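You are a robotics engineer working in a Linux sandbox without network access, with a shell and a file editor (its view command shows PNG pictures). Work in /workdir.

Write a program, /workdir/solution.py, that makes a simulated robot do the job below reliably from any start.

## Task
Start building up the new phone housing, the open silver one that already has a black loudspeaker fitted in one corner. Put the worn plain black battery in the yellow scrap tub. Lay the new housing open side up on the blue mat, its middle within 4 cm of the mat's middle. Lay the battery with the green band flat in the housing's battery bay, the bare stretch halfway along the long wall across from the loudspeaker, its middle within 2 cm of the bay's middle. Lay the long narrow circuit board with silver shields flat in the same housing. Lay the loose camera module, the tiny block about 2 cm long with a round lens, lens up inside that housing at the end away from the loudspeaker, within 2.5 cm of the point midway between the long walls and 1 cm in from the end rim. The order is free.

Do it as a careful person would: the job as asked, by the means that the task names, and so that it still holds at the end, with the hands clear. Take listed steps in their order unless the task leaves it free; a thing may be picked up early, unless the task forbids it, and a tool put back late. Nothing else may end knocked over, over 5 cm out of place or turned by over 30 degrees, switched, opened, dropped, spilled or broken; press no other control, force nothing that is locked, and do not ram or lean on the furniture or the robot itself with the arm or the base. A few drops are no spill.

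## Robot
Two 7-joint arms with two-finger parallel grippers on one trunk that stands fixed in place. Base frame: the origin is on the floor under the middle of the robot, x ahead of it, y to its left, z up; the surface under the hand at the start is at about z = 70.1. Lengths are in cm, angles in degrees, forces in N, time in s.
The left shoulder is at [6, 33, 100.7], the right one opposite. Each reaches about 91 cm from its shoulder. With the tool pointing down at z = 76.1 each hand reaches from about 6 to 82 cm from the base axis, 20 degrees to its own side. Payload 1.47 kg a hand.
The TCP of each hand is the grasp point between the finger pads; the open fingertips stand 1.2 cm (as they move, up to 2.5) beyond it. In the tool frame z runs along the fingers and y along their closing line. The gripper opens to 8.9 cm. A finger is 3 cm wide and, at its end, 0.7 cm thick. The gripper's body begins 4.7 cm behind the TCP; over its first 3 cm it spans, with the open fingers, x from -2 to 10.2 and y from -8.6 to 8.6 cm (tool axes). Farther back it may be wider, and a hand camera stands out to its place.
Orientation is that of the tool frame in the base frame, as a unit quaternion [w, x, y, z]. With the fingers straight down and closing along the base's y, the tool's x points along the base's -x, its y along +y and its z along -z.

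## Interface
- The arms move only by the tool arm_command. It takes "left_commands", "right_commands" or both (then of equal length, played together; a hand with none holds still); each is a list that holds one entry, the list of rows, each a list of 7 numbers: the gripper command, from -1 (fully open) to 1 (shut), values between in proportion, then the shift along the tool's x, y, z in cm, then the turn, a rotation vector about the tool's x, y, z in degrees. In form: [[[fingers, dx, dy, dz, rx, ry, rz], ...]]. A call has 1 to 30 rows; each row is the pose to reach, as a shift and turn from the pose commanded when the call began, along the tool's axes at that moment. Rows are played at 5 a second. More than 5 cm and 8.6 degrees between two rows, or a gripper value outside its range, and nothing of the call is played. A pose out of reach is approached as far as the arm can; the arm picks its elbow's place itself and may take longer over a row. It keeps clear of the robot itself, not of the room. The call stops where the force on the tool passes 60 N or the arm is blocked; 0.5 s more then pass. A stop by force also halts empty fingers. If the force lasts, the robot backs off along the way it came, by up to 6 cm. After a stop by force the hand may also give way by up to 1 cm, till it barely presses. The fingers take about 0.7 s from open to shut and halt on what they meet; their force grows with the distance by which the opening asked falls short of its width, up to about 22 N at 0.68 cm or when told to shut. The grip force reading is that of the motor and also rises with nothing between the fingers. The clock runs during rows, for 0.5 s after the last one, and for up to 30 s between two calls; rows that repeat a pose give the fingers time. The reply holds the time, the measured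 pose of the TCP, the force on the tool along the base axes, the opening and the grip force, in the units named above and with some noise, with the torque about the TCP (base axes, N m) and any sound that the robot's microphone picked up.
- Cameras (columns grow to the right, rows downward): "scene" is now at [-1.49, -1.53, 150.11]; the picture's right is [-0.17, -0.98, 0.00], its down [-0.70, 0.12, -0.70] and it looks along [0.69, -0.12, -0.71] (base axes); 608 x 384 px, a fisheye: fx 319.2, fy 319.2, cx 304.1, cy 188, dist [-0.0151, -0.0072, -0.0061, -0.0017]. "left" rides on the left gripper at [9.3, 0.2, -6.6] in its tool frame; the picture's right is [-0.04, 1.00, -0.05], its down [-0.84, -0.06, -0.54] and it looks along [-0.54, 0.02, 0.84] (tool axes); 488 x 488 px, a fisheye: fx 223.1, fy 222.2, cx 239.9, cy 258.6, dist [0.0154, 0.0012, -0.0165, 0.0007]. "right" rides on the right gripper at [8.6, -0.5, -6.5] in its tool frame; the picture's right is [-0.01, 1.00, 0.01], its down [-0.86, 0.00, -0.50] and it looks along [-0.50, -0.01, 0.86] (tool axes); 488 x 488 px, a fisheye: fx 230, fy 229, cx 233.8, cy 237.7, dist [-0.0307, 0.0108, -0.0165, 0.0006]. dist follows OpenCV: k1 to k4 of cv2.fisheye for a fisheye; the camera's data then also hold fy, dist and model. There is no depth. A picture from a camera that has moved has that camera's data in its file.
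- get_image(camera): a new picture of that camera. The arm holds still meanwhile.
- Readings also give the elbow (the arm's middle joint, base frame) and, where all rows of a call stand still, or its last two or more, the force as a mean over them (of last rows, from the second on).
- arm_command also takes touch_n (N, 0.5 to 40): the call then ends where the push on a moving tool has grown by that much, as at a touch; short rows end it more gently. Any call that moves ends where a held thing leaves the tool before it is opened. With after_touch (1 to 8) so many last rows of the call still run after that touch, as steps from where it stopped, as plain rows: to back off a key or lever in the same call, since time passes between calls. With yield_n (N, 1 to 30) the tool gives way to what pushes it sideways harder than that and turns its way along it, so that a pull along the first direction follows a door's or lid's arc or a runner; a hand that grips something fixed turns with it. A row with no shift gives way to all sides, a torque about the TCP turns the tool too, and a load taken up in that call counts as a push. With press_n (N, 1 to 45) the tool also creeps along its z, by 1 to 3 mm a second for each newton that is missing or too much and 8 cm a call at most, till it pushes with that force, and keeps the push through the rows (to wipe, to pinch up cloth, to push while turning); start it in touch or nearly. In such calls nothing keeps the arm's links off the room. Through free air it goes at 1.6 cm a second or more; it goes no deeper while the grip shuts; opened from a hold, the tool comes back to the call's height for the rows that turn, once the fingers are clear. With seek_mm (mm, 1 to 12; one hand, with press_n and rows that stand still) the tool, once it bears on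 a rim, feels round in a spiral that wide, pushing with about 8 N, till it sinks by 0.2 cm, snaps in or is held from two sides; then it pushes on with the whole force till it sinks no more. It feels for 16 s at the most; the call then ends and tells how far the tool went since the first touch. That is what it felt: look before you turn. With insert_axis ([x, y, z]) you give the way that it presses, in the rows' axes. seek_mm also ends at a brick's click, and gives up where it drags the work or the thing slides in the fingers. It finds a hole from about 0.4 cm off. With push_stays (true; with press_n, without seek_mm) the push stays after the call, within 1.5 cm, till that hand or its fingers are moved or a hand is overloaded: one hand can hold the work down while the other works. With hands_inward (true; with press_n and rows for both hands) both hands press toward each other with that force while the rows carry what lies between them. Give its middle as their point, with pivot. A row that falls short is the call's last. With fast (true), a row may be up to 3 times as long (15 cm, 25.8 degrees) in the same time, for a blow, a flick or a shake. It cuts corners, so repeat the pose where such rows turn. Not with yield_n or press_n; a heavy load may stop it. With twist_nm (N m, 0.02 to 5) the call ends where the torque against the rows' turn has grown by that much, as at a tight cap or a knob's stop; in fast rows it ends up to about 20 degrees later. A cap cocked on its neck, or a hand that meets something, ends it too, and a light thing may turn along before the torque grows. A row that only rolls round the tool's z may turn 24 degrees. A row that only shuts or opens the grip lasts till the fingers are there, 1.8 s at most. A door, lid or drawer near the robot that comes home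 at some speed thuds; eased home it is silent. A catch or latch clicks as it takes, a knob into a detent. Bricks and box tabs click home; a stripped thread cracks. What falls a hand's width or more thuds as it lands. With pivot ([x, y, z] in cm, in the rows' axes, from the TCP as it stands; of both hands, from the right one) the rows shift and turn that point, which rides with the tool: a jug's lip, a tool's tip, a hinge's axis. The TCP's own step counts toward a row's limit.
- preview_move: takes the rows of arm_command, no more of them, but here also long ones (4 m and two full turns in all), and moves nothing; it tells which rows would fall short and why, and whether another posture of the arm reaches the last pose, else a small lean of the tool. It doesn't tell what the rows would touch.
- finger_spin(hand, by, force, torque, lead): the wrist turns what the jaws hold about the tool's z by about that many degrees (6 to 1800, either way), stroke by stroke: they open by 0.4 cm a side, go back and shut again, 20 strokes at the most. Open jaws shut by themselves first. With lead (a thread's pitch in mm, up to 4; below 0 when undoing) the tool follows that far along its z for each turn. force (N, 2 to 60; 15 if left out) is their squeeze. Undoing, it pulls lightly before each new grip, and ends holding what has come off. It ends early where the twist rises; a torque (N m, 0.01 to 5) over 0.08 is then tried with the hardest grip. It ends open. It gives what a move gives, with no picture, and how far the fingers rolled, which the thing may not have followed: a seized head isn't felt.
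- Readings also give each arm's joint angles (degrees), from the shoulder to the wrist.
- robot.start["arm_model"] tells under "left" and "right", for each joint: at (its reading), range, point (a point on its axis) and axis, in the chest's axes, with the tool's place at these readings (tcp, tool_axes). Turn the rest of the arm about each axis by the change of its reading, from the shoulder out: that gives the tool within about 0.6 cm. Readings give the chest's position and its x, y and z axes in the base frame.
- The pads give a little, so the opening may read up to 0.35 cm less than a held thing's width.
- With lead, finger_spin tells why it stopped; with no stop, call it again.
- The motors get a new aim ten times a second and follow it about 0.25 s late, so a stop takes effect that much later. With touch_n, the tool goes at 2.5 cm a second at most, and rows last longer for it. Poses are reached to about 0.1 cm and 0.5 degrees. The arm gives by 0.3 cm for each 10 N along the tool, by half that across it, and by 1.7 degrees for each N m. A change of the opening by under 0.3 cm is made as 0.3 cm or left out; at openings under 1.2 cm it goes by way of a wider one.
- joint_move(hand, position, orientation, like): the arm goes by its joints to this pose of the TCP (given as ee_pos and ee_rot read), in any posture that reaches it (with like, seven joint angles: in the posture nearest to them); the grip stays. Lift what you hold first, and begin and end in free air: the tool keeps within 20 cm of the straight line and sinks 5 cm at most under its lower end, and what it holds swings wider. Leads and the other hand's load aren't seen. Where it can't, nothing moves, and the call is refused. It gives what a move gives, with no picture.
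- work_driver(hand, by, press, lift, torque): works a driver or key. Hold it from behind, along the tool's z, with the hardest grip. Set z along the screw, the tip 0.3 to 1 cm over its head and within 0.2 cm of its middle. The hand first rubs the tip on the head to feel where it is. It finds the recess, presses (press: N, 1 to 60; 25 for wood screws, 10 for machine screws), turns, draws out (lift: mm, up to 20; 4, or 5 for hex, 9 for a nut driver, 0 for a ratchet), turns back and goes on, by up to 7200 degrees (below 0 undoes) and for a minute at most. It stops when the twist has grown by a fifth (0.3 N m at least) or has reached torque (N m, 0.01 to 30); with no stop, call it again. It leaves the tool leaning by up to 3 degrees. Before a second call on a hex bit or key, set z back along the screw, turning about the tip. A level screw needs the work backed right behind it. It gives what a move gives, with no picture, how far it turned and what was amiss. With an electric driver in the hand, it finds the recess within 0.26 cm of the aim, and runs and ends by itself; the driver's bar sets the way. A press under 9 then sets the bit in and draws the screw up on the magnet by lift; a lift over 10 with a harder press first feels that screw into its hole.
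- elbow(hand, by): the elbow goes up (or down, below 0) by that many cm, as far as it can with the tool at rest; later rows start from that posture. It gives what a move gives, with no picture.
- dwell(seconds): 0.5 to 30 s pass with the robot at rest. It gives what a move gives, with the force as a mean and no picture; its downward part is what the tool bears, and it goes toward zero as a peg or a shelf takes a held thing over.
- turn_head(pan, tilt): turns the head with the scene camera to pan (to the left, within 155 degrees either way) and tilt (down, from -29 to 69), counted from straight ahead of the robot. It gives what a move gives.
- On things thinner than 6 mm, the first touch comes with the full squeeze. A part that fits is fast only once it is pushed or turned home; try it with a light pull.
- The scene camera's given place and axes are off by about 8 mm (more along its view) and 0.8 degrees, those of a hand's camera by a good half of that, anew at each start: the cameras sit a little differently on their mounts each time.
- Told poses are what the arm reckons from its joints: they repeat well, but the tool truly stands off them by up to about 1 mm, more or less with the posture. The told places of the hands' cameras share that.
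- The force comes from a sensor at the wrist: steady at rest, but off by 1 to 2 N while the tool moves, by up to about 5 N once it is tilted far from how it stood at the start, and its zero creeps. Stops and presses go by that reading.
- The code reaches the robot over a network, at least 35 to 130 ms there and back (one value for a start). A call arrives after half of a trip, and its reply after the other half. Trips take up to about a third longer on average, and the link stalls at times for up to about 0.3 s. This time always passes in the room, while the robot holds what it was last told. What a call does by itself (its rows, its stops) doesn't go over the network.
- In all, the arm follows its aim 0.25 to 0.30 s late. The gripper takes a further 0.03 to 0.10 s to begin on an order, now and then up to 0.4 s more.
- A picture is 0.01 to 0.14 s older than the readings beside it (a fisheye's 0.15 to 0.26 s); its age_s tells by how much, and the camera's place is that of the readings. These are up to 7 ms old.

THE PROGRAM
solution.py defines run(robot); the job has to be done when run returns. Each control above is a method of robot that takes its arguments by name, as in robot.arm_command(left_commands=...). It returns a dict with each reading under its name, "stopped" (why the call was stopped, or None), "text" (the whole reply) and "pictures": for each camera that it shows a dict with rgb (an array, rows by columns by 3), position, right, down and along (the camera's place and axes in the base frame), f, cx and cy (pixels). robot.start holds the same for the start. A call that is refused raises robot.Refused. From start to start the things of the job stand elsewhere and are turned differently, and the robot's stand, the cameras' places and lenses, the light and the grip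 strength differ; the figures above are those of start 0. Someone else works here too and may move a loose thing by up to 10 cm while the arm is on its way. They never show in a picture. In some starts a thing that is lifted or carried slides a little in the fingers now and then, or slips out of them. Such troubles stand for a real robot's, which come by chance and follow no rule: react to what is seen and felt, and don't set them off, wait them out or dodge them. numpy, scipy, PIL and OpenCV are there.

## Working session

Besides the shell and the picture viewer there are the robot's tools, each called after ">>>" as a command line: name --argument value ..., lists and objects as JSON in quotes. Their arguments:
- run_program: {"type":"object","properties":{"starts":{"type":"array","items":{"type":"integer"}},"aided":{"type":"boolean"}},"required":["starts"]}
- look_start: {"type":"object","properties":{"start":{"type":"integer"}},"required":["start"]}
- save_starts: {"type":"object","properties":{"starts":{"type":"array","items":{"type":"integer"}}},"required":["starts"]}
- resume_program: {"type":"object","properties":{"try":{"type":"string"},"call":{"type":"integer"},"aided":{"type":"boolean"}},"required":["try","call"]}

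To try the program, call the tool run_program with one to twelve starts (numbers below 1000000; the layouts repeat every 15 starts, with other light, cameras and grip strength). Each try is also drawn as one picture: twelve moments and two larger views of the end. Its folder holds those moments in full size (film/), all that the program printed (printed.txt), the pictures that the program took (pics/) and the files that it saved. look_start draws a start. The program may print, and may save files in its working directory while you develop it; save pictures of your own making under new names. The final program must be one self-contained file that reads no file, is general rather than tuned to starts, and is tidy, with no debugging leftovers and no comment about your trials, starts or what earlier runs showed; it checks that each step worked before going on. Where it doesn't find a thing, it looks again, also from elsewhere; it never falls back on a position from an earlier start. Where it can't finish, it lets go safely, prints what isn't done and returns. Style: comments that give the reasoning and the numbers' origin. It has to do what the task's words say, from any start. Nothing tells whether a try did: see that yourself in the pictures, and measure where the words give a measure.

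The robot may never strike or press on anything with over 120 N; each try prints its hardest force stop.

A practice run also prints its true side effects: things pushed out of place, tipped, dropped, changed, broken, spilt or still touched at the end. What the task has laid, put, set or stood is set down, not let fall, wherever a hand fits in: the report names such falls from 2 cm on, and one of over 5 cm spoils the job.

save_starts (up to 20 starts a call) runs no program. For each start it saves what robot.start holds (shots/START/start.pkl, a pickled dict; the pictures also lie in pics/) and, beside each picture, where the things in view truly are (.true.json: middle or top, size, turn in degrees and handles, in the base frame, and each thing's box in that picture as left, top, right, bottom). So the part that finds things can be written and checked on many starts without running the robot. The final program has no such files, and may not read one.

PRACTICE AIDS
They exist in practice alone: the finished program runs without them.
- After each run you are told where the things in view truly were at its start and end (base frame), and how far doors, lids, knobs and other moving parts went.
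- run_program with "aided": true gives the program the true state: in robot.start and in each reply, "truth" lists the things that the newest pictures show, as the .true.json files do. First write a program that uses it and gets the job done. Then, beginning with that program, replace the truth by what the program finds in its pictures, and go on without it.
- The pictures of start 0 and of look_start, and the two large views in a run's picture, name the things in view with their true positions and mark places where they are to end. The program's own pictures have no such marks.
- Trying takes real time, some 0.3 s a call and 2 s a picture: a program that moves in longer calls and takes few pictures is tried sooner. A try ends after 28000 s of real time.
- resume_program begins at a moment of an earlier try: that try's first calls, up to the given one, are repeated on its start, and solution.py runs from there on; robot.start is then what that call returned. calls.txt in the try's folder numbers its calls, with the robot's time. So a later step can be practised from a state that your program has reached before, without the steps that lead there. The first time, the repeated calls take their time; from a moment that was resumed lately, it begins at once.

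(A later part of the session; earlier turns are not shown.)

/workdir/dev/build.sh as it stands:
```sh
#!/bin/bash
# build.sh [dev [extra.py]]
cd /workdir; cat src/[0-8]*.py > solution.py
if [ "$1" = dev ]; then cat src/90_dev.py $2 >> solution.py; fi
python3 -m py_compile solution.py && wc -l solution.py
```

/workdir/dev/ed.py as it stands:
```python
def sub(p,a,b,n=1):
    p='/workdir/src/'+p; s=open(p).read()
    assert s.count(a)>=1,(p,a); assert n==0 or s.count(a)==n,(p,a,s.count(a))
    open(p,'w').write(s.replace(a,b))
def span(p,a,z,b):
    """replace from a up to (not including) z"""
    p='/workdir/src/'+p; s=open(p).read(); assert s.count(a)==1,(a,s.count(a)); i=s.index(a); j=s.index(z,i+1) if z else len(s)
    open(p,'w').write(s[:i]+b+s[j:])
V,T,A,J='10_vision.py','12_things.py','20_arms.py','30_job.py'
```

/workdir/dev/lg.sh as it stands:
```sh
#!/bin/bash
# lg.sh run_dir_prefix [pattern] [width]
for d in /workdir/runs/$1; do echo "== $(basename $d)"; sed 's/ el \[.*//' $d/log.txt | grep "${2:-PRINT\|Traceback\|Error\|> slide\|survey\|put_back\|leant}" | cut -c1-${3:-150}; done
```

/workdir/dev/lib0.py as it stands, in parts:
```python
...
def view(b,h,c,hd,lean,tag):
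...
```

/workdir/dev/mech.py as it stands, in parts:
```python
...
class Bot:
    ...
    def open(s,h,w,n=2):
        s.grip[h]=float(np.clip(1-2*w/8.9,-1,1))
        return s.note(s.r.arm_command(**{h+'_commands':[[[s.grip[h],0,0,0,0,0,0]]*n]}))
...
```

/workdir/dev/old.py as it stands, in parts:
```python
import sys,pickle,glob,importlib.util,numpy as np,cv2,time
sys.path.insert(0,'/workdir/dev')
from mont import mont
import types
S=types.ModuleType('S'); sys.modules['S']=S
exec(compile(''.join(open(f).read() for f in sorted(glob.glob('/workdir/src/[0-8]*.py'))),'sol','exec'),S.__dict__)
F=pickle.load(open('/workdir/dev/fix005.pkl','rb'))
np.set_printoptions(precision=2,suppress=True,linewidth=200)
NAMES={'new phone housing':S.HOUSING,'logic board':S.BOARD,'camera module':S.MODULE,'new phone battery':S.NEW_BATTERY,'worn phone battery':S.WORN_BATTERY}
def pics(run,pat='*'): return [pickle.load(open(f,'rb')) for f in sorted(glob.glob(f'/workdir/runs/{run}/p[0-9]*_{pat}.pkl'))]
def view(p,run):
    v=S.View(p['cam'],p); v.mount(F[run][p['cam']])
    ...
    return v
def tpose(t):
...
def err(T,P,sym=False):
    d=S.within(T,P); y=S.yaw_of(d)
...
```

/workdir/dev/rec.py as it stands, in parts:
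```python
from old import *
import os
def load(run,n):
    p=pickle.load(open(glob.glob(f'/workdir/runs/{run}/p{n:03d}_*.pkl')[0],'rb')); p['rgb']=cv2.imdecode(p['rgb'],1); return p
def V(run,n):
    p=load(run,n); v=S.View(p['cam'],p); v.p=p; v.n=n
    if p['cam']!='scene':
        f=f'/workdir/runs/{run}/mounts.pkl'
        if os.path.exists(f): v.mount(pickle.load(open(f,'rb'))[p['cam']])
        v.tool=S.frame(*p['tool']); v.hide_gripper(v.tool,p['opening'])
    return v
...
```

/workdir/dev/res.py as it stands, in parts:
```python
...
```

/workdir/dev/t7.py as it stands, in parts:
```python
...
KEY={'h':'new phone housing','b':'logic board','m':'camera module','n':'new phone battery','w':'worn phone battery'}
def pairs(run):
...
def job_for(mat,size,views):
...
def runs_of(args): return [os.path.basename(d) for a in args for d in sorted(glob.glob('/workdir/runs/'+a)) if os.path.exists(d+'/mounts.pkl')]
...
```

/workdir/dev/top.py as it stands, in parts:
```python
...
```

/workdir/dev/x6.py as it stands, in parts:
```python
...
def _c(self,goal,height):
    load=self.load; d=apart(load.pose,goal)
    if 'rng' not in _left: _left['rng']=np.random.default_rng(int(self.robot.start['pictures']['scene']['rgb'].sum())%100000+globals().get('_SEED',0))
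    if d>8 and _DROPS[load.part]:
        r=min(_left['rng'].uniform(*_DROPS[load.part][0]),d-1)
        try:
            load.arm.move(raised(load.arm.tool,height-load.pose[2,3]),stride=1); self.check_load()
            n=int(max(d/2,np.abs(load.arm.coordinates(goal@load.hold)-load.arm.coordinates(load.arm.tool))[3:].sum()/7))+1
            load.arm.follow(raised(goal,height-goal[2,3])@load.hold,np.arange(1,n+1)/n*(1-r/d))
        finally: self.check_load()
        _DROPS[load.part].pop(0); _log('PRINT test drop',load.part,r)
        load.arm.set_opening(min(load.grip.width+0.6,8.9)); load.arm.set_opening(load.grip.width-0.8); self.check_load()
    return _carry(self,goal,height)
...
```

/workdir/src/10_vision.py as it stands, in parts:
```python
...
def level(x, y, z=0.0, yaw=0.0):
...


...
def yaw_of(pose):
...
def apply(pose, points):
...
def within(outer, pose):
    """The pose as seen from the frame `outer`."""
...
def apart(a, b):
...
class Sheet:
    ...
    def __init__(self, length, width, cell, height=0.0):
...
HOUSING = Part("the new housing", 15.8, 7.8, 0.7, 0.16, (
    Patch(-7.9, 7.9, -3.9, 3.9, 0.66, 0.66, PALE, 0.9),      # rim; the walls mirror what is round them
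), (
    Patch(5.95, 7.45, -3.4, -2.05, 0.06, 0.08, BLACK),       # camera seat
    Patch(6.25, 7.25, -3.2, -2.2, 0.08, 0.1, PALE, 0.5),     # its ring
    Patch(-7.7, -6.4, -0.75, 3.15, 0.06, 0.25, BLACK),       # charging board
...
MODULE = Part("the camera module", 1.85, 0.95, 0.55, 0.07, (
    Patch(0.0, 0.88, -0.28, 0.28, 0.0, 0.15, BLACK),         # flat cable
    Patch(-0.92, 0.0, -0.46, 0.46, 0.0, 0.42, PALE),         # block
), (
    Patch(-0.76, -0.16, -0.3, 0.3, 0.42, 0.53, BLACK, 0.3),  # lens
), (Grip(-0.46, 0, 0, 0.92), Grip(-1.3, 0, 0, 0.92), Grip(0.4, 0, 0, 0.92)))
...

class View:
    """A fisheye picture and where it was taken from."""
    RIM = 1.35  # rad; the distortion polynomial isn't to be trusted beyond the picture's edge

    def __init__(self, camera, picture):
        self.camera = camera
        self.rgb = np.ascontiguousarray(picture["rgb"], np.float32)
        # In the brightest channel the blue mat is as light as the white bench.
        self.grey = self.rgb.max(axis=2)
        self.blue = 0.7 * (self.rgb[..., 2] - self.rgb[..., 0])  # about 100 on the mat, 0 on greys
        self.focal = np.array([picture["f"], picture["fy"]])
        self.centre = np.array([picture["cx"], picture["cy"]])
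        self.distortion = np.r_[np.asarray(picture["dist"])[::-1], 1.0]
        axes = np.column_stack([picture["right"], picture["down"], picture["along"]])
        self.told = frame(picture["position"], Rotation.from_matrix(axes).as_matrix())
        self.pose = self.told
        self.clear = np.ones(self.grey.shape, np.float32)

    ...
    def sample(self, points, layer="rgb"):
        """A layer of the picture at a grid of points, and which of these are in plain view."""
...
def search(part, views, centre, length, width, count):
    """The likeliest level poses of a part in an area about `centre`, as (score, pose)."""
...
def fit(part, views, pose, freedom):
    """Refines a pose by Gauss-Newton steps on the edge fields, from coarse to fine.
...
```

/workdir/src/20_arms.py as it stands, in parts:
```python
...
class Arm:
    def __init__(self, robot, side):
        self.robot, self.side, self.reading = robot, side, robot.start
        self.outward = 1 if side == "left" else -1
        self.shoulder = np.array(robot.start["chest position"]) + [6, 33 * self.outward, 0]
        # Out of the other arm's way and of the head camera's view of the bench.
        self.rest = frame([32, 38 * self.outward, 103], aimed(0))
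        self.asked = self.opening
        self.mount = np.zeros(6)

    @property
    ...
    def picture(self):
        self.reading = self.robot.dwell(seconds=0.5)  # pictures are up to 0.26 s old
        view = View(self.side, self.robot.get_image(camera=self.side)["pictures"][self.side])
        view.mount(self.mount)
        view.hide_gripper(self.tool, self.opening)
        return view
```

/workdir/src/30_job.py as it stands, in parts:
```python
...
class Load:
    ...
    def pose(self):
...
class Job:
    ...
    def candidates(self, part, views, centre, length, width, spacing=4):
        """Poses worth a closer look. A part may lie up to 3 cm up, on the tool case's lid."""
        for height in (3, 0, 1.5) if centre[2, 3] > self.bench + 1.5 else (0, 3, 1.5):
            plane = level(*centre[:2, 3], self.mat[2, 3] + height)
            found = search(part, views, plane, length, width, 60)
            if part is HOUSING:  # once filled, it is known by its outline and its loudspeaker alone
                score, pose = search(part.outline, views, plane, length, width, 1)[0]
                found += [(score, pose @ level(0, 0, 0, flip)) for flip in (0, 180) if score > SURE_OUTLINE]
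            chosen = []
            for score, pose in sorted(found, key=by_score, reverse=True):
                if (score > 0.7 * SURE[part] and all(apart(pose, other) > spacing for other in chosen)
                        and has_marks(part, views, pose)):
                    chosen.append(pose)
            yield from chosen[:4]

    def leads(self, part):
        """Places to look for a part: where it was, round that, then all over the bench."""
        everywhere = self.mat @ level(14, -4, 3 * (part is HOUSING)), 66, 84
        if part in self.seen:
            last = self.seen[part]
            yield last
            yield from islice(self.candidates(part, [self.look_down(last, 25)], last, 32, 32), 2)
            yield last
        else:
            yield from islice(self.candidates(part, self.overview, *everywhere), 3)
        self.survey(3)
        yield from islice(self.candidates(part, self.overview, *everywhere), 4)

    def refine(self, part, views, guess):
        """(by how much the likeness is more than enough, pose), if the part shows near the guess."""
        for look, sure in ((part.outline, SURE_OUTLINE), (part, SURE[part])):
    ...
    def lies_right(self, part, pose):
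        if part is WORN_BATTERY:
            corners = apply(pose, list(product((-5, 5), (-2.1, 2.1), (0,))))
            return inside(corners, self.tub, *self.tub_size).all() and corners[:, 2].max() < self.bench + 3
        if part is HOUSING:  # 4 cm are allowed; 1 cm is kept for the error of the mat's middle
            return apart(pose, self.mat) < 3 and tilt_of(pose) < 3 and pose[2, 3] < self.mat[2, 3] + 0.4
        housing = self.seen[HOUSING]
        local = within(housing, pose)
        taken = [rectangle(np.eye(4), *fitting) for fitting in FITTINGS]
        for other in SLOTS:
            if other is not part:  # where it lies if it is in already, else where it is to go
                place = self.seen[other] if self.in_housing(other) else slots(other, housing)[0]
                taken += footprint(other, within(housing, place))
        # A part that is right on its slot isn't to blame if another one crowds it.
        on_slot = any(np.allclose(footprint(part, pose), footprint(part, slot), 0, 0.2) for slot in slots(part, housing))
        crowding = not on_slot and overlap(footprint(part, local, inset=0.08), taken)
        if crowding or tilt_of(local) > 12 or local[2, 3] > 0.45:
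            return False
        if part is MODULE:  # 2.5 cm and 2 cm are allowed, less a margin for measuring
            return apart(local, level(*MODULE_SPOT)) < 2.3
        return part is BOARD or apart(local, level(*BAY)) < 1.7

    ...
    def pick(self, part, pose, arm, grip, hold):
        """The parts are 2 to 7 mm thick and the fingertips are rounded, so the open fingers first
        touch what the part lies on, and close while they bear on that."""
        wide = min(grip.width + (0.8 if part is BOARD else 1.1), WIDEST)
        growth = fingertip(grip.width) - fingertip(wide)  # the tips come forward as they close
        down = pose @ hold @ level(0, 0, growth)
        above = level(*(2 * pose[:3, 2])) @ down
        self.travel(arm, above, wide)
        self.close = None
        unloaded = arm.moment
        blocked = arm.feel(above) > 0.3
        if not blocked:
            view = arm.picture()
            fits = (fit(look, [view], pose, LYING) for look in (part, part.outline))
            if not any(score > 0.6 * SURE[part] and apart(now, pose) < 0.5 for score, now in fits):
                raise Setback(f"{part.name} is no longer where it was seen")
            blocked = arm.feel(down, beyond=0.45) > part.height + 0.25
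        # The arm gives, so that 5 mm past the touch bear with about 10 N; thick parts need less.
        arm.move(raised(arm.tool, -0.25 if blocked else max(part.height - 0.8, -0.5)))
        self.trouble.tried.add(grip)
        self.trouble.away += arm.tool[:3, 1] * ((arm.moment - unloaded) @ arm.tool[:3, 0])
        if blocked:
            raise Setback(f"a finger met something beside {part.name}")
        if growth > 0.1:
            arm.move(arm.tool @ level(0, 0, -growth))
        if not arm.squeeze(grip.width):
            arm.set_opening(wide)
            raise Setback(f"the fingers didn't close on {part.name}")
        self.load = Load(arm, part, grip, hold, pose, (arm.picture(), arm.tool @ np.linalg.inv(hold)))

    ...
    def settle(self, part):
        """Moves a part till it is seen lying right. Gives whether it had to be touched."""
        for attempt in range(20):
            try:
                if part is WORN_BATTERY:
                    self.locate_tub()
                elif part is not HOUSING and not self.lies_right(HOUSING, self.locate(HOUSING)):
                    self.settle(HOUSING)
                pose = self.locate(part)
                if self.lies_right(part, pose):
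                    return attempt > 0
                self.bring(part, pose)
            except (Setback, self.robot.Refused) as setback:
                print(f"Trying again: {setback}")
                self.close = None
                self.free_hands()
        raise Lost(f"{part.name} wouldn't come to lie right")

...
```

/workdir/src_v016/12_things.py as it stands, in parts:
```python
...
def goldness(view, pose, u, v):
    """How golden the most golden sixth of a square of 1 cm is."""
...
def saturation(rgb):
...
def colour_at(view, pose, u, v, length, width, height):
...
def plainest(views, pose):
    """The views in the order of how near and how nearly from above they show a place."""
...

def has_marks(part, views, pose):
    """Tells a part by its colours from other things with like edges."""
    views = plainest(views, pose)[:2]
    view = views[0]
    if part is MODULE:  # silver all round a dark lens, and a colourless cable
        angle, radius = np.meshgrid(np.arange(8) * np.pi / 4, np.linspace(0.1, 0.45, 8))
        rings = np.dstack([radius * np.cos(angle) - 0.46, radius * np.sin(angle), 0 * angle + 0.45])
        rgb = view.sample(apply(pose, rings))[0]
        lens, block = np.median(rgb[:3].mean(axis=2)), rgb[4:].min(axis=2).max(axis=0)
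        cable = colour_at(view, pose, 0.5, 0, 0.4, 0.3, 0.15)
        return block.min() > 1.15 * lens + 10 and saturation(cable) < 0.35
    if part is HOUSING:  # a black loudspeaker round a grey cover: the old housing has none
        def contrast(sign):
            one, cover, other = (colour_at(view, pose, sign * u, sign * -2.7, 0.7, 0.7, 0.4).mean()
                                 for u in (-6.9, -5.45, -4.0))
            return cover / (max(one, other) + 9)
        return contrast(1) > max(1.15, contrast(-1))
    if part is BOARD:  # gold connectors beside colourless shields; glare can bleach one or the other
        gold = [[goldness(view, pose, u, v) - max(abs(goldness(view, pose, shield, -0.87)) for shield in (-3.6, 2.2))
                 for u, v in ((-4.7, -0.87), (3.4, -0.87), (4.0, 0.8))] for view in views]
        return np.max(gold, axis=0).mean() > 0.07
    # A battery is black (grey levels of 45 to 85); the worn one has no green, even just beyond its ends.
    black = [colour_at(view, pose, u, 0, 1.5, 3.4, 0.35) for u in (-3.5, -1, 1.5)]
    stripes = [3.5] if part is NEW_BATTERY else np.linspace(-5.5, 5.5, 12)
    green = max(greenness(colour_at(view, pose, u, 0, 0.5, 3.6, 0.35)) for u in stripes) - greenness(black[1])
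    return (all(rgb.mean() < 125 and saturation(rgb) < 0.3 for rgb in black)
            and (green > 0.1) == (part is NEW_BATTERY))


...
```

```bash
cd /workdir/dev; python3 res.py '017*'; ./lg.sh '017*' 'PRINT\|> slide\|> stage' 200 | sed 's/Trying again: //; s/PRINT//; s/<.*>//; s/the //g; s/new //;s/circuit //;s/camera //; s/a finger met something beside/BLK/; s/fingers didn.t close on/MISS/; s/slipped out of fingers/SLIP/; s/is no longer where it was seen/GONE/;s/test drop/DROP/' | awk '/^==/{printf "\n%s: ",$2;next}{$2="";printf "%s;",$0}' | sed 's/  */ /g'
```

```text
017_start100 h 0.1 t0 | w 0.2 t0 | c [ 4.98 -0.04  0.05] y90 t0 | l [ 2.14 -1.29  0.2 ] y2 t5 | n [-1.23  1.44  0.1 ] y1 t0
017_start101 h 0.3 t0 | w 0.1 t0 | c [ 4.9  -0.07  0.1 ] y90 t0 | l [ 2.48 -1.76  0.2 ] y1 t4 | n [-0.96  0.73  0.3 ] y-179 t3
017_start104 h 0.3 t0 | w 0.1 t0 | c [ 5.46 -2.83  0.1 ] y-84 t0 | l [ 2.11 -1.44  0.4 ] y-1 t4 | n [-1.05  1.04  0.1 ] y-0 t0
017_start105 h 0.2 t0 | w 0.1 t0 | c [ 4.95 -0.09  0.05] y91 t0 | l [ 11.09 -24.02  -0.3 ] y138 t0 | n [-1.32  0.82  0.3 ] y-0 t5
017_start106 h 0.3 t0 | w 0.2 t0 | c [4.93 0.43 0.2 ] y-90 t0 | l [ 2.26 -1.02  0.2 ] y-0 t2 | n [-1.06  1.22  0.3 ] y4 t4
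017_start109 h 1.6 t0 | w 0.1 t0 | c [ 5.03 -0.12  0.05] y-90 t0 | l [ 2.21 -1.55  0.2 ] y1 t5 | n [-1.    0.96  0.1 ] y-1 t0
017_start112 h 0.1 t0 | w 0.2 t0 | c [ 5.07 -0.08  0.15] y-90 t0 | l [ 4.19 -7.72  0.1 ] y-165 t177 | n [-0.9   1.12  0.2 ] y179 t0
017_start114 h 0.2 t0 | w 0.1 t0 | c [ 5.04 -0.16  0.1 ] y-90 t0 | l [ 2.35 -1.44  0.2 ] y-0 t4 | n [-1.3   0.85  0.3 ] y-1 t4

017_start100: 126 DROP housing 11.03;128 housing SLIP;230 board SLIP;255 MISS board;276 MISS board;319 > slide board;355 battery SLIP;387 DROP battery 4.15;389 battery SLIP;443 Done: all five parts were seen in their places.;
017_start101: 71 worn battery GONE;110 worn battery SLIP;185 DROP housing 8.83;187 housing SLIP;287 DROP board 5.29;289 board SLIP;315 MISS board;341 MISS board;433 DROP battery 0.99;435 battery SLIP;442 > slide battery;488 MISS board;520 board SLIP;542 Done: all five parts were seen in their places.;
017_start104: 75 worn battery GONE;156 housing SLIP;183 DROP housing 12.74;185 housing SLIP;288 DROP board 3.11;290 board SLIP;310 MISS board;330 MISS board;346 BLK board;354 > slide board 0;374 > slide board 1;402 BLK board;418 BLK board;456 > slide board;496 DROP battery 0.72;498 battery SLIP;506 > slide battery;592 > slide board;674 Not done: laying module in housing (camera module isn't to be found);
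017_start105: 132 DROP housing 8.59;134 housing SLIP;317 DROP battery 0.57;319 battery SLIP;402 Not done: laying board in housing (circuit board isn't to be found);
017_start106: 131 DROP housing 8.55;133 housing SLIP;275 DROP board 1.15;277 board SLIP;284 > slide board;352 DROP battery 3.04;354 battery SLIP;376 MISS battery;398 MISS battery;426 place for battery has moved;459 place for battery has moved;491 place for battery has moved;503 > slide battery;516 > slide battery;544 Done: all five parts were seen in their places.;
017_start109: 126 DROP housing 3.45;128 housing SLIP;185 module GONE;252 DROP board 4.03;254 board SLIP;279 MISS board;295 BLK board;316 MISS board;324 > slide board 0;391 DROP battery 0.61;393 battery SLIP;401 > slide battery;428 > slide board;456 Done: all five parts were seen in their places.;
017_start112: 134 DROP housing 7.50;136 housing SLIP;317 DROP board 2.87;319 board SLIP;422 DROP battery 6.04;424 battery SLIP;446 MISS battery;573 Not done: laying board in housing (circuit board isn't to be found);
017_start114: 90 worn battery SLIP;116 MISS worn battery;186 DROP housing 11.51;188 housing SLIP;215 housing SLIP;316 board SLIP;344 DROP board 6.20;346 board SLIP;398 battery GONE;435 DROP battery 0.64;437 battery SLIP;460 Done: all five parts were seen in their places.;
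```

```bash
cd /workdir/dev && sed 's/ el \[.*//' ../runs/017_start105/log.txt | grep -A200 -m1 "> settle *circuit" | grep "circuit\|survey" | head -24 | cut -c1-150; python3 - <<'E'
from rec import *
run='017_start105'
out=[]
for n in range(1,70):
    try: v=V(run,n)
    except: continue
    if v.camera=='scene' or 'logic board' not in v.p['truth']: continue
    T=tpose(v.p['truth']['logic board']); d=np.linalg.norm(v.pose[:3,3]-T[:3,3])
    if d<30: out.append((n,round(d)))
print(out)
E
```

```text
216 329.3 > settle  circuit board
223 350.2    fit circuit board/o [v46 v47] 3 -> [0.11 <84.63 -22.67 73.28 y-164.5 t0.0>] moved 0.19 ERR [20.2  37.95  3.23] yaw -19.5 truetilt 0
223 350.2    fit circuit board [v46 v47] 3 -> [0.03 <84.67 -22.82 73.28 y-165.1 t0.0>] moved 0.35 ERR [20.25 38.1   3.23] yaw -20.1 truetilt 0
223 350.2    fit circuit board/o [v46 v47] 3 -> [-0.03 <88.92 -27.62 73.28 y9.3 t0.0>] moved 0.82 ERR [19.51 44.47  3.23] yaw -25.7 truetilt 0
223 350.2    fit circuit board [v46 v47] 3 -> [0.24 <88.34 -28.25 73.28 y12.8 t0.0>] moved 0.05 ERR [20.35 44.65  3.23] yaw -22.2 truetilt 0
223 350.2    fit circuit board/o [v46 v47] 3 -> [0.01 <88.43 -27.27 73.28 y18.7 t0.0>] moved 0.58 ERR [19.72 43.9   3.23] yaw -16.3 truetilt 0
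223 350.2    fit circuit board [v46 v47] 3 -> [0.20 <88.10 -26.75 73.28 y11.3 t0.0>] moved 0.03 ERR [19.69 43.29  3.23] yaw -23.7 truetilt 0
223 350.2    fit circuit board/o [v46 v47] 3 -> [-0.01 <87.73 -27.82 73.28 y10.9 t0.0>] moved 0.85 ERR [20.6  43.95  3.23] yaw -24.1 truetilt 0
223 350.2    fit circuit board [v46 v47] 3 -> [0.24 <87.19 -28.50 73.28 y11.4 t0.0>] moved 0.09 ERR [21.44 44.19  3.23] yaw -23.6 truetilt 0
223 350.2    fit circuit board/o [v46 v47] 3 -> [0.02 <89.61 -28.86 70.28 y8.8 t0.0>] moved 0.62 ERR [19.66 45.88  0.23] yaw -26.2 truetilt 0
223 350.2    fit circuit board [v46 v47] 3 -> [0.27 <89.34 -29.52 70.28 y12.2 t0.0>] moved 0.10 ERR [20.26 46.26  0.23] yaw -22.8 truetilt 0
223 350.2    fit circuit board/o [v46 v47] 3 -> [-0.05 <88.79 -30.75 70.28 y-165.8 t0.0>] moved 0.72 ERR [21.42 46.96  0.23] yaw -20.8 truetilt 0
223 350.2    fit circuit board [v46 v47] 3 -> [0.22 <88.47 -31.39 70.28 y-169.0 t0.0>] moved 0.01 ERR [22.05 47.3   0.23] yaw -24.0 truetilt 0
223 350.2    fit circuit board/o [v46 v47] 3 -> [0.01 <89.56 -28.30 70.28 y6.8 t0.0>] moved 0.94 ERR [19.38 45.39  0.23] yaw -28.2 truetilt 0
223 350.2    fit circuit board [v46 v47] 3 -> [0.21 <88.96 -27.53 70.28 y8.6 t0.0>] moved 0.04 ERR [19.43 44.42  0.23] yaw -26.4 truetilt 0
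223 350.2    fit circuit board/o [v46 v47] 3 -> [-0.00 <89.00 -28.30 71.78 y9.4 t0.0>] moved 0.61 ERR [19.84 45.07  1.73] yaw -25.6 truetilt 0
223 350.2    fit circuit board [v46 v47] 3 -> [0.21 <88.82 -28.90 71.78 y12.4 t0.0>] moved 0.05 ERR [20.33 45.46  1.73] yaw -22.6 truetilt 0
223 350.2    fit circuit board/o [v46 v47] 3 -> [-0.02 <89.13 -27.87 71.78 y8.5 t0.0>] moved 0.94 ERR [19.49 44.79  1.73] yaw -26.5 truetilt 0
223 350.2    fit circuit board [v46 v47] 3 -> [0.18 <88.52 -27.25 71.78 y8.3 t0.0>] moved 0.08 ERR [19.63 43.94  1.73] yaw -26.7 truetilt 0
223 350.2    fit circuit board/o [v46 v47] 3 -> [0.01 <86.90 -29.89 71.78 y-170.2 t0.0>] moved 1.13 ERR [22.47 45.17  1.73] yaw -25.2 truetilt 0
223 350.2    fit circuit board [v46 v47] 3 -> [0.31 <87.83 -28.90 71.78 y-167.1 t0.0>] moved 0.23 ERR [21.14 44.89  1.73] yaw -22.1 truetilt 0
223 350.2    fit circuit board [v46 v47] 6 -> [0.46 <87.98 -29.04 70.36 y-168.2 t15.9>] moved 0.14 ERR [21.1  45.09  0.31] yaw -23.2 truetilt 0
223 350.2    fit circuit board/o [v46 v47] 3 -> [0.60 <85.13 -27.53 71.78 y-170.2 t0.0>] moved 1.48 ERR [22.57 42.22  1.73] yaw -25.2 truetilt 0
223 350.2    fit circuit board/o [v46 v47] 6 -> [0.70 <85.73 -27.30 72.32 y-170.4 t32.7>] moved 0.64 ERR [21.94 42.38  2.27] yaw -25.4 truetilt 0
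[(2, 28), (3, 27), (4, 28), (6, 26), (10, 28), (12, 29), (20, 29), (21, 28), (29, 30), (33, 26), (34, 25), (35, 25), (36, 29), (38, 20), (39, 25), (41, 15), (42, 14), (43, 19), (44, 30), (53, 28), (54, 25), (55, 27), (56, 29), (57, 26), (61, 28), (64, 30), (68, 30)]
```

```bash
cd /workdir/dev && cat > t8.py <<'E'
from t7 import *
run='017_start105'
mat,size,ps=pairs(run)
vs=[V(run,n) for n in range(1,13)]
T=tpose(vs[-1].p['truth']['logic board'])
j=job_for(mat,size,vs)
c=mat@S.level(14,-4)
f=S.search(S.BOARD,vs,c,66,84,60)
print(S.within(c,T)[:2,3])
print([(round(s,2),round(S.apart(p,T),1),S.has_marks(S.BOARD,vs,p)) for s,p in f[:8]])
print([(i,round(s,2),err(T,p,False),S.has_marks(S.BOARD,vs,p)) for i,(s,p) in enumerate(f) if S.apart(p,T)<3])
pv=S.plainest(vs,T); print([v.n for v in pv])
for v in pv[:4]: print(v.n,[round(S.goldness(v,T,*a),2) for a in ((-4.7, -0.87), (3.4, -0.87), (4.0, 0.8),(-3.6,-.87),(2.2,-.87))])
E
python3 t8.py; python3 top.py 2 16x8 0.03 017_start105:2,3,6,12@b
```

```text
[12.01  8.29]
[(0.86, np.float64(0.1), np.False_), (0.51, np.float64(39.3), np.False_), (0.49, np.float64(28.3), np.False_), (0.49, np.float64(40.3), np.False_), (0.48, np.float64(29.3), np.False_), (0.47, np.float64(48.5), np.False_), (0.46, np.float64(23.9), np.False_), (0.46, np.float64(2.4), np.False_)]
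[(0, 0.86, array([-0.11, -0.01,  0.23, -0.4 ,  0.  ]), np.False_), (7, 0.46, array([ -1.72,  -1.72,   0.23, 179.6 ,   0.  ]), np.False_), (9, 0.46, array([ -0.13,  -1.69,   0.23, 179.6 ,   0.  ]), np.False_)]
[6, 2, 8, 10, 4, 3, 12, 5, 11, 9, 1, 7]
6 [np.float32(0.17), np.float32(0.23), np.float32(0.22), np.float32(-0.16), np.float32(-0.15)]
2 [np.float32(-0.05), np.float32(0.2), np.float32(0.2), np.float32(-0.09), np.float32(-0.15)]
8 [np.float32(0.1), np.float32(0.25), np.float32(0.26), np.float32(-0.04), np.float32(-0.04)]
10 [np.float32(0.1), np.float32(0.18), np.float32(0.1), np.float32(-0.06), np.float32(-0.0)]
```

View /workdir/view/a.png

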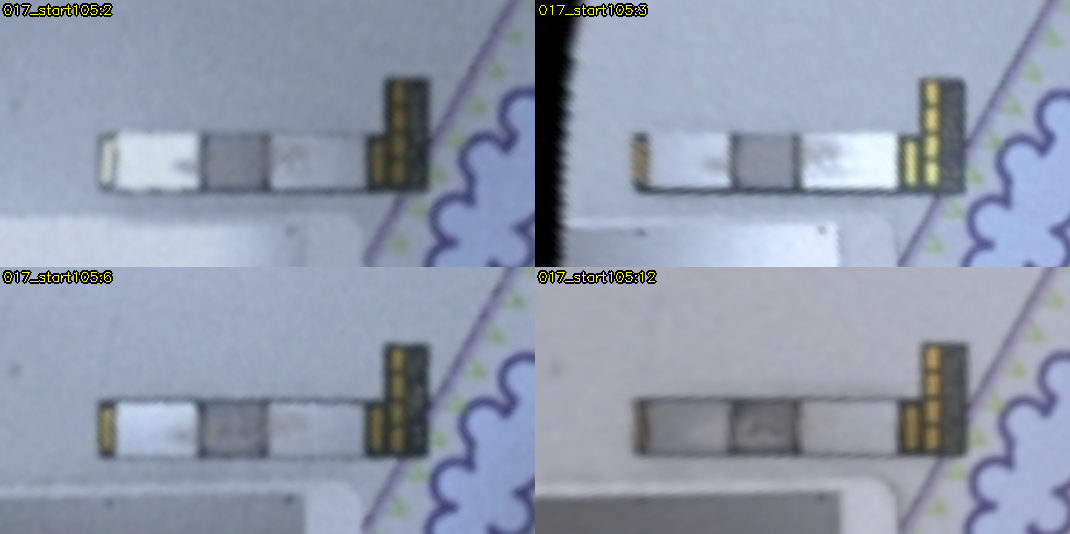

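```bash
cd /workdir/dev && cat > t9.py <<'E'
from t7 import *
def white(v):
    rgb=cv2.blur(v.rgb,(5,5))[::4,::4][v.clear[::4,::4]>0]
    m=rgb.max(1); ok=(rgb.min(1)>0.65*m)&(m>90)&(m<250)
    return rgb[ok]
R=[]
for run in runs_of(['009*','01[4-7]*']):
    mat,size,ps=pairs(run); vs=[V(run,n) for n in range(0,13)]
    for cam in ('scene','left','right'):
        w=np.vstack([white(v) for v in vs if v.camera==cam]); c=np.median(w/w.mean(1,keepdims=True),0)
        each=np.array([np.median(white(v)/white(v).mean(1,keepdims=True),0) for v in vs if v.camera==cam])
        v=[v for v in vs if v.camera==cam][0]
        b=S.colour_at(v,mat,3,0,6,6,0)
        R.append([cam=='scene',c[0]/c[2],c[1]/np.sqrt(c[0]*c[2]),np.median(w.mean(1)),np.ptp(each[:,0]/each[:,2]),b[0]/b[2],b[1]/b[2],b[2],(b/c)[0]/(b/c)[2],(b/c)[1]/(b/c)[2]])
R=np.array(R)
for k in (1,0): print(np.percentile(R[R[:,0]==k,1:],[0,10,50,90,100],axis=0).round(2))
E
python3 t9.py
```

```text
[[  0.92   0.95 122.76   0.     0.16   0.57 147.85   0.14   0.58]
 [  1.02   0.97 126.37   0.     0.17   0.63 162.17   0.15   0.6 ]
 [  1.07   1.01 134.87   0.     0.2    0.66 193.     0.18   0.63]
 [  1.17   1.06 150.15   0.     0.24   0.71 217.27   0.23   0.68]
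 [  1.27   1.07 156.01   0.     0.27   0.76 254.     0.26   0.71]]
[[  0.82   0.92 141.97   0.     0.09   0.57 137.72   0.09   0.58]
 [  0.92   0.95 161.62   0.     0.13   0.6  149.31   0.14   0.61]
 [  0.99   1.01 178.33   0.01   0.18   0.65 190.57   0.17   0.65]
 [  1.08   1.06 200.82   0.01   0.22   0.7  215.39   0.22   0.68]
 [  1.19   1.1  216.15   0.05   0.24   0.77 254.85   0.24   0.71]]
```

```bash
cd /workdir/dev && python3 - <<'E'
from ed import *
sub(V,'''        self.rgb = np.ascontiguousarray(picture["rgb"], np.float32)
''','''        self.rgb = balanced(np.ascontiguousarray(picture["rgb"], np.float32))
''')
sub(V,'''class View:''','''def balanced(rgb):
    """Takes out a camera's colour cast, up to a quarter: the bench and the pale things are grey."""
    brightest = rgb.max(axis=2)
    pale = rgb[(rgb.min(axis=2) > 0.65 * brightest) & (brightest > 90) & (brightest < 250)]
    if len(pale) < 1000:
        return rgb
    cast = np.median(pale / pale.mean(axis=1, keepdims=True), axis=0)
    return np.minimum(rgb / cast, np.float32(255 / cast.max()))  # glare stays white


class View:''')
E
./build.sh dev; cat old.py | head -20; cat > t10.py <<'E'
# overview search for all parts, rank of the true candidate; cast spread in all pictures
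from t7 import *
sp=[];SC={k:[] for k in KEY}
for run in runs_of(sys.argv[1:]):
    mat,size,ps=pairs(run); vs=[V(run,n) for n in range(1,13)]
    if any(v.camera=='scene' for v in vs): print('skip',run); continue
    j=job_for(mat,size,vs)
    cs={'left':[],'right':[]}
    for n in range(1,60,2):
        try: p=load(run,n)
        except: break
        if p['cam']!='scene':
            r=p['rgb'].astype(np.float32); b=S.balanced(r); m=r.max(2)<180; c=r[m].sum(0)/b[m].sum(0); cs[p['cam']].append(c[0]/c[2])
    sp+=[np.abs(np.array(c)-np.median(c)).max() for c in cs.values()]
    for k,nm in KEY.items():
        part=NAMES[nm]; T=tpose(vs[-1].p['truth'][nm])
        c=list(S.islice(j.candidates(part,vs,mat@S.level(14,-4,3*(k=='h')),66,84),1))
        SC[k].append(S.fit(part,S.plainest(vs,T)[:1],T,S.LYING)[0])
        if not c or S.apart(c[0],T)>2: print('NOTFIRST',run,k,[round(S.apart(x,T)) for x in S.islice(j.candidates(part,vs,mat@S.level(14,-4,3*(k=='h')),66,84),3)],S.has_marks(part,vs,T),flush=True)
print('cast spread',np.sort(sp)[::-1][:8])
E
(python3 t10.py '009*' '014*' '015*' > /tmp/a.txt 2>&1 & python3 t10.py '016*' '017*' > /tmp/b.txt 2>&1; wait; cat /tmp/a.txt /tmp/b.txt)
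```

```text
1527 solution.py
import sys,pickle,glob,importlib.util,numpy as np,cv2,time
sys.path.insert(0,'/workdir/dev')
from mont import mont
import types
S=types.ModuleType('S'); sys.modules['S']=S
exec(compile(''.join(open(f).read() for f in sorted(glob.glob('/workdir/src/[0-8]*.py'))),'sol','exec'),S.__dict__)
F=pickle.load(open('/workdir/dev/fix005.pkl','rb'))
np.set_printoptions(precision=2,suppress=True,linewidth=200)
NAMES={'new phone housing':S.HOUSING,'logic board':S.BOARD,'camera module':S.MODULE,'new phone battery':S.NEW_BATTERY,'worn phone battery':S.WORN_BATTERY}
def pics(run,pat='*'): return [pickle.load(open(f,'rb')) for f in sorted(glob.glob(f'/workdir/runs/{run}/p[0-9]*_{pat}.pkl'))]
def view(p,run):
    v=S.View(p['cam'],p); v.mount(F[run][p['cam']])
    if p['cam']!='scene': v.hide_gripper(S.frame(*p['tool']),p.get('opening',8.87))
    return v
def tpose(t):
    c=t['centre']; return S.level(c[0],c[1],c[2]-t['size'][2]/2,t['yaw']+90)
def err(T,P,sym=False):
    d=S.within(T,P); y=S.yaw_of(d)
    return np.r_[d[:3,3],S.wrap(2*y)/2 if sym else y,S.tilt_of(d)]
cast spread [0.18 0.18 0.17 0.12 0.11 0.11 0.08 0.07]
NOTFIRST 016_start7 m [] True
cast spread [0.09 0.08 0.08 0.08 0.08 0.08 0.08 0.07]
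```

```bash
cd /workdir/dev && python3 - <<'E'
from ed import *
span(V,'def balanced(rgb):','class View:','''def colour_cast(rgb):
    """A camera's gain in each channel, taking the bench and the other pale things as grey."""
    brightest = rgb.max(axis=2)
    pale = rgb[(rgb.min(axis=2) > 0.65 * brightest) & (brightest > 70) & (brightest < 250)]
    return np.median(pale / pale.mean(axis=1, keepdims=True), axis=0) if len(pale) else np.ones(3, np.float32)


''')
sub(V,'''    def __init__(self, camera, picture):
        self.camera = camera
        self.rgb = balanced(np.ascontiguousarray(picture["rgb"], np.float32))
''','''    def __init__(self, camera, picture, cast=None):
        self.camera = camera
        rgb = np.ascontiguousarray(picture["rgb"], np.float32)
        self.cast = colour_cast(rgb) if cast is None else cast
        self.rgb = np.minimum(rgb / self.cast, np.float32(255 / self.cast.max()))  # glare stays white
''')
sub(A,'''        view = View(self.side, self.robot.get_image(camera=self.side)["pictures"][self.side])
''','''        view = View(self.side, self.robot.get_image(camera=self.side)["pictures"][self.side], self.cast)
        self.cast = view.cast  # kept from the first picture: close-ups show too little of the bench
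''')
sub(A,'''        self.mount = np.zeros(6)
''','''        self.mount, self.cast = np.zeros(6), None  # of its camera
''')
s=open('rec.py').read()
s=s.replace("    p=load(run,n); v=S.View(p['cam'],p); v.p=p; v.n=n","    p=load(run,n); v=S.View(p['cam'],p,cast(run,p['cam'])); v.p=p; v.n=n")
s=s.replace("def V(run,n):","""import functools
@functools.lru_cache(None)
def cast(run,cam):
    if cam=='scene': return None
    p=pickle.load(open(sorted(glob.glob(f'/workdir/runs/{run}/p[0-9]*_{cam}.pkl'))[0],'rb')); return S.colour_cast(cv2.imdecode(p['rgb'],1).astype(np.float32))
def V(run,n):""")
open('rec.py','w').write(s)
E
cat > t8.py <<'E'
from t7 import *
for run in runs_of(sys.argv[1:]):
    mat,size,ps=pairs(run)
    vs=[V(run,n) for n in range(1,13)]
    T=tpose(vs[-1].p['truth']['camera module'])
    f=S.search(S.MODULE,vs,S.level(*T[:2,3],mat[2,3]),3,3,1)
    s,p=f[0]
    print(run[1:3]+run[9:],round(s,2),*(() if S.apart(p,T)<.2 and S.has_marks(S.MODULE,vs,p) else (err(T,p),S.has_marks(S.MODULE,vs,p),[v.n for v in S.plainest(vs,T)[:3]])),end='; ')
E
python3 t8.py '009*' '01[4-7]*'
```

```text
091 0.88; 092 0.8; 1412 0.84; 145 0.81; 148 0.89; 150 0.87; 1512 0.83; 1513 0.75; 153 0.87; 156 0.81; 157 0.78; 1610 0.82; 1611 0.83; 1614 0.74; 164 0.84; 167 0.77; 169 0.8; 17100 0.87; 17101 0.89; 17104 0.85; 17105 0.86; 17106 0.7; 17109 0.85; 17112 0.83; 17114 0.84; 
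```

```bash
cd /workdir/dev && cat > t8.py <<'E'
from t7 import *
def margin(view,pose):
    angle, radius = np.meshgrid(np.arange(8) * np.pi / 4, np.linspace(0.1, 0.45, 8))
    rings = np.dstack([radius * np.cos(angle) - 0.46, radius * np.sin(angle), 0 * angle + 0.45])
    rgb = view.sample(S.apply(pose, rings))[0]
    lens, block = np.median(rgb[:3].mean(axis=2)), rgb[4:].min(axis=2).max(axis=0)
    return view.n,int(lens),np.sort(block).astype(int)[:4].tolist(),round(float(S.saturation(S.colour_at(view, pose, 0.5, 0, 0.4, 0.3, 0.15))),2)
for run in runs_of(sys.argv[1:]):
    mat,size,ps=pairs(run)
    vs=[V(run,n) for n in range(1,13)]
    T=tpose(vs[-1].p['truth']['camera module'])
    c=mat@S.level(14,-4)
    f=S.search(S.MODULE,vs,S.level(*c[:2,3],mat[2,3]),66,84,60)
    i=int(np.argmin([S.apart(p,T) for s,p in f])); s,p=f[i]
    print(run[1:3]+run[9:],i,round(s,2),'60th %.2f'%f[-1][0],int(S.has_marks(S.MODULE,vs,p)),[margin(v,p) for v in S.plainest(vs,p)[:2]],'false',sum(S.has_marks(S.MODULE,vs,q) for _,q in f if q is not p),flush=True)
E
(python3 t8.py '016*' > /tmp/a.txt 2>&1 & python3 t8.py '017*' > /tmp/b.txt 2>&1; wait; cat /tmp/a.txt /tmp/b.txt)
```

```text
1610 0 0.82 60th 0.69 1 [(3, 67, [150, 153, 178, 180], 0.05), (5, 81, [193, 205, 209, 211], 0.06)] false 0
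1611 0 0.83 60th 0.70 1 [(3, 76, [194, 202, 206, 206], 0.06), (5, 105, [218, 218, 220, 222], 0.06)] false 0
1614 12 0.75 60th 0.68 1 [(3, 71, [165, 168, 170, 173], 0.11), (5, 83, [215, 222, 226, 235], 0.11)] false 1
164 0 0.84 60th 0.70 1 [(3, 78, [145, 146, 147, 147], 0.13), (5, 83, [202, 202, 208, 220], 0.12)] false 0
167 14 0.77 60th 0.70 0 [(3, 124, [145, 170, 174, 185], 0.17), (5, 141, [205, 207, 208, 209], 0.09)] false 0
169 8 0.79 60th 0.69 1 [(3, 86, [165, 169, 173, 177], 0.09), (5, 102, [229, 236, 239, 240], 0.08)] false 0
17100 0 0.87 60th 0.70 1 [(3, 77, [178, 185, 185, 189], 0.11), (5, 112, [205, 208, 209, 212], 0.07)] false 1
17101 0 0.89 60th 0.70 1 [(3, 79, [191, 204, 219, 219], 0.1), (5, 97, [220, 236, 237, 245], 0.09)] false 0
17104 0 0.85 60th 0.70 1 [(3, 117, [188, 190, 203, 205], 0.13), (5, 131, [206, 212, 218, 222], 0.1)] false 0
17105 0 0.86 60th 0.69 1 [(3, 84, [184, 191, 200, 212], 0.1), (5, 106, [188, 202, 209, 219], 0.09)] false 1
17106 52 0.7 60th 0.70 1 [(3, 93, [182, 190, 195, 202], 0.05), (5, 130, [209, 213, 217, 219], 0.05)] false 0
17109 0 0.84 60th 0.69 1 [(3, 76, [140, 141, 147, 150], 0.09), (5, 98, [193, 204, 207, 211], 0.14)] false 0
17112 1 0.83 60th 0.69 1 [(3, 73, [161, 170, 172, 175], 0.15), (5, 76, [188, 202, 207, 213], 0.14)] false 0
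17114 1 0.85 60th 0.69 1 [(3, 93, [170, 173, 189, 207], 0.05), (5, 109, [170, 204, 223, 237], 0.06)] false 0
```

```bash
cd /workdir/dev && python3 - <<'E'
from ed import *
sub(J,"found = search(part, views, plane, length, width, 60)","found = search(part, views, plane, length, width, 200 if part is MODULE else 60)")
span(T,'''    if part is MODULE:  # silver all''','''    if part is HOUSING:  # a black''','''    if part is MODULE:
        return any(shows_lens(view, pose) for view in views)
''')
sub(T,'''def has_marks(''','''def shows_lens(view, pose):
    """Whether there is silver all round a dark lens, and a colourless cable."""
    angle, radius = np.meshgrid(np.arange(8) * np.pi / 4, np.linspace(0.1, 0.45, 8))
    rings = np.dstack([radius * np.cos(angle) - 0.46, radius * np.sin(angle), 0 * angle + 0.45])
    rgb = view.sample(apply(pose, rings))[0]
    lens, block = np.median(rgb[:3].mean(axis=2)), rgb[4:].min(axis=2).max(axis=0)
    cable = colour_at(view, pose, 0.5, 0, 0.4, 0.3, 0.15)
    return block.min() > 1.15 * lens + 10 and saturation(cable) < 0.35


def has_marks(''')
sub(J,'''        yield from islice(self.candidates(part, self.overview, *everywhere), 4)
''','''        yield from islice(self.candidates(part, self.overview, *everywhere), 4)
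        for x, y in product((12, 28, -4), (0, 16, -16)):  # from close by, patch by patch
            yield self.mat @ level(x, y)
''')
E
for s in 100 101 104 109 112; do echo == $s; sed 's/ el \[.*//' ../runs/017_start$s/log.txt | grep -A400 "PRINT.*board slipped" | grep "lies_right circuit\|> pick *circ\|> slide *circ\|PRINT\|= feel" | sed 's/= feel.*->/f/; s/(0.0s)//; s/= lies_right circuit board//; s/> pick.*\(G([^,]*\).*/\1/; s/PRINT Trying again://; s/> slide.*>/SLIDE/' | awk '{$1="";$2="";printf "%s|",$0} /local/{printf "\n"}' | sed 's/  */ /g' | head -8 | cut -c1-200; echo; done
```

```text
== 100
 the circuit board slipped out of the fingers| False local <2.28 -5.05 0.45 y-40.7 t0.0> true <2.38 -5.08 0.60 y-41.0 t0.0> 5|
 G(0.3| f 0.05| f 0.35| the fingers didn't close on the circuit board| False local <2.32 -5.28 0.38 y-39.6 t5.3> true <2.23 -5.25 0.60 y-39.0 t0.0> 5|
 G(-3| f -0.05| f 0.41| the fingers didn't close on the circuit board| False local <1.66 -5.93 0.40 y-39.5 t5.3> true <1.64 -5.92 0.50 y-39.0 t0.0> 3|
 G(0.3| f -0.13| f -0.31| f 0.03| f -0.07| False local <1.82 -1.35 0.40 y-0.7 t0.0> true <1.86 -1.40 0.40 y-0.0 t0.0> 5|
 SLIDE| f 0.08| True local <2.05 -1.45 0.27 y-0.3 t0.0> true <2.08 -1.42 0.20 y-0.0 t0.0> 5|
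 f -0.07| f 0.13| the new battery slipped out of the fingers| f 0.06| f 0.14| PRINT test drop new battery 4.15| the new battery slipped out of the fingers| f 0.01| f -0.39| f 0.04| f 0.05| True local 
 PRINT Done: all five parts were seen in their places.|

== 101
 the circuit board slipped out of the fingers| False local <-0.11 -6.11 0.38 y22.8 t8.5> true <-0.01 -6.22 0.60 y23.0 t0.0> 20|
 G(0.3| f -0.00| f -0.28| the fingers didn't close on the circuit board| False local <-0.18 -6.17 0.38 y21.6 t8.5> true <-0.11 -6.24 0.50 y22.0 t0.0> 18|
 G(-3| f 0.03| f -0.26| the fingers didn't close on the circuit board| f 0.07| f 0.02| PRINT test drop new battery 0.99| the new battery slipped out of the fingers| f -0.09| False local <-0.40 -5.84 0
 G(0.3| f -0.00| f -0.26| the fingers didn't close on the circuit board| False local <-0.50 -6.17 0.34 y18.4 t8.5> true <-0.41 -6.29 0.50 y19.0 t0.0> 16|
 G(-3| f -0.02| f -0.25| f -0.01| the circuit board slipped out of the fingers| True local <2.39 -1.70 0.28 y0.6 t0.0> true <2.48 -1.76 0.20 y1.0 t0.0> 4|
 True local <2.39 -1.70 0.25 y0.6 t0.0> true <2.48 -1.76 0.20 y1.0 t0.0> 4|
 PRINT Done: all five parts were seen in their places.|

== 104
 the circuit board slipped out of the fingers| False local <1.22 -4.66 0.50 y-7.2 t10.8> true <1.02 -4.71 0.40 y-7.0 t0.0> 14|
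 G(0.3| f -0.14| f 0.13| the fingers didn't close on the circuit board| False local <1.21 -5.07 0.30 y-10.5 t10.8> true <1.14 -5.09 -0.10 y-10.0 t0.0> 0|
 G(-3| f -0.06| f 0.20| the fingers didn't close on the circuit board| False local <1.16 -5.11 0.38 y-11.4 t10.8> true <1.04 -5.12 -0.10 y-11.0 t0.0> 0|
 G(1.7| f -0.13| f 0.51| a finger met something beside the circuit board| False local <1.17 -5.14 0.29 y-11.4 t10.8> true <1.04 -5.12 -0.10 y-11.0 t0.0> 0|
 SLIDE 0| f 0.10| False local <1.16 -5.21 0.20 y-11.0 t0.0> true <1.07 -5.21 -0.10 y-11.0 t0.0> 0|
 SLIDE 1| f 0.06| False local <-0.89 -4.98 0.07 y-11.1 t0.0> true <-1.01 -4.91 -0.10 y-12.0 t0.0> 0|
 G(0.3| f -0.02| f 0.64| a finger met something beside the circuit board| False local <-0.90 -4.99 0.07 y-10.9 t0.0> true <-1.01 -4.91 -0.10 y-11.0 t0.0> 0|
 G(-3| f 0.06| f 0.65| a finger met something beside the circuit board| False local <-0.93 -4.98 0.07 y-10.9 t0.0> true <-1.01 -4.91 -0.10 y-11.0 t0.0> 0|

== 109
 the circuit board slipped out of the fingers| False local <2.39 -5.46 0.14 y-16.4 t0.0> true <2.40 -5.39 -0.00 y-16.0 t0.0> 2|
 G(0.3| f -0.06| f 0.23| the fingers didn't close on the circuit board| False local <2.67 -5.21 0.14 y-14.2 t0.0> true <2.60 -5.09 -0.00 y-14.0 t0.0> 2|
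 G(-3| f 0.08| f 0.68| a finger met something beside the circuit board| False local <2.63 -5.22 0.13 y-14.0 t0.0> true <2.63 -5.18 -0.00 y-14.0 t0.0> 2|
 G(1.7| f -0.12| f 0.23| the fingers didn't close on the circuit board| False local <3.04 -5.16 0.11 y-12.0 t0.0> true <3.00 -5.03 -0.00 y-12.0 t0.0> 2|
 SLIDE 0| f 0.15| False local <2.55 -6.44 0.11 y-18.2 t0.0> true <2.57 -6.44 -0.10 y-18.0 t0.0> 0|
 G(0.3| f -0.14| f 0.03| f -0.02| f -0.01| True local <2.08 -1.41 0.25 y-0.0 t0.0> true <2.06 -1.39 0.20 y1.0 t0.0> 5|
 f 0.07| f 0.18| PRINT test drop new battery 0.61| the new battery slipped out of the fingers| f 0.18| False local <2.13 -1.24 0.20 y-3.8 t0.0> true <2.06 -1.39 0.20 y1.0 t0.0> 5|
 SLIDE| f 0.13| True local <2.22 -1.55 0.25 y0.7 t0.0> true <2.21 -1.55 0.20 y1.0 t0.0> 5|

== 112
 the circuit board slipped out of the fingers| f -0.12| f 0.10| PRINT test drop new battery 6.04| the new battery slipped out of the fingers| f -0.10| f -0.26| the fingers didn't close on the new batt
```

```bash
cd /workdir/dev && sed 's/ el \[.*//' ../runs/017_start104/log.txt | awk '$1>=418 && $1<=470' | grep "lies_right [cn]\|> pick\|> slide\|PRINT\|= feel\|inhand\|> lower" | cut -c1-190; python3 - <<'E'
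from rec import *
for run,k in(('017_start104','camera module'),('017_start112','logic board')):
    last=None
    for f in sorted(glob.glob(f'/workdir/runs/{run}/p[0-9]*.pkl'))[30:]:
        T=pickle.load(open(f,'rb'))['truth']; L=S.within(tpose(T['new phone housing']),tpose(T[k]))
        if last is not None and S.apart(L,last)>.4: print(run,f[-14:],L[:3,3],round(S.yaw_of(L)),T[k]['tilt'])
        last=L
E
```

```text
418 654.5 PRINT Trying again: a finger met something beside the circuit board
426 666.8 = lies_right circuit board False local <-0.93 -4.98 0.07 y-10.9 t0.0> true <-1.01 -4.91 -0.10 y-11.0 t0.0> 0
426 666.8 > pick  circuit board <52.04 4.09 70.54 y61.8 t0.0> right G(1.7,-0.87,0,1.75) <1.70 -0.87 2.52 y0.0 t0.0>
429 679.5 = feel right <53.61 5.18 75.04 y61.8 t0.0> -> -0.00 (0.0s) 
433 685.3 = feel right <53.61 5.18 73.04 y61.8 t0.0> -> -0.02 (0.0s) 
443 697.2 = feel right <50.92 9.55 74.22 y72.7 t0.0> -> 0.09 (0.0s) 
445 698.3    inhand v89 0.81 change <0.09 0.00 0.03 y0.0 t0.2> ERR [0.24 0.05 0.04] yaw -0.4 truetilt 0 | nominal ERR [0.15 0.05 0.01] yaw -0.4 truetilt 0
446 699.5 > lower  <49.59 8.19 71.34 y72.7 t0.0> 0.50 0
447 700.3 = feel right <50.92 9.55 73.86 y72.7 t0.0> 0 -> -0.02 (0.0s) 
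456 714.1 = lies_right circuit board False local <2.08 -1.60 0.59 y0.9 t10.4> true <2.08 -1.67 0.40 y-0.0 t0.0> 4
456 714.1 > slide  circuit board <49.61 8.00 71.05 y73.7 t10.4> <49.48 8.21 70.60 y72.8 t0.0>
461 730.4 = feel right <49.85 8.24 73.87 y73.7 t10.4> -> -0.11 (0.0s) 
017_start104 /p037_left.pkl [16.1  -9.95 -2.8 ] 38 0
017_start104 /p042_left.pkl [14.21 -9.85 -2.7 ] 28 0
017_start104 p047_right.pkl [11.44 -9.95 -0.6 ] -23 0
017_start104 /p055_left.pkl [ 4.96 -0.16  1.2 ] -90 0
017_start104 /p068_left.pkl [ 4.93 -2.78  0.1 ] -90 0
017_start104 p119_right.pkl [ 5.46 -2.83  0.1 ] -84 0
017_start112 p059_right.pkl [ 16.02 -24.06  -2.  ] 170 0
017_start112 p060_right.pkl [  9.18 -24.4   -1.3 ] 142 0
017_start112 /p061_left.pkl [  8.67 -24.43  -0.2 ] 142 0
017_start112 /p075_left.pkl [ 4.24 -7.91  0.1 ] -165 176
```

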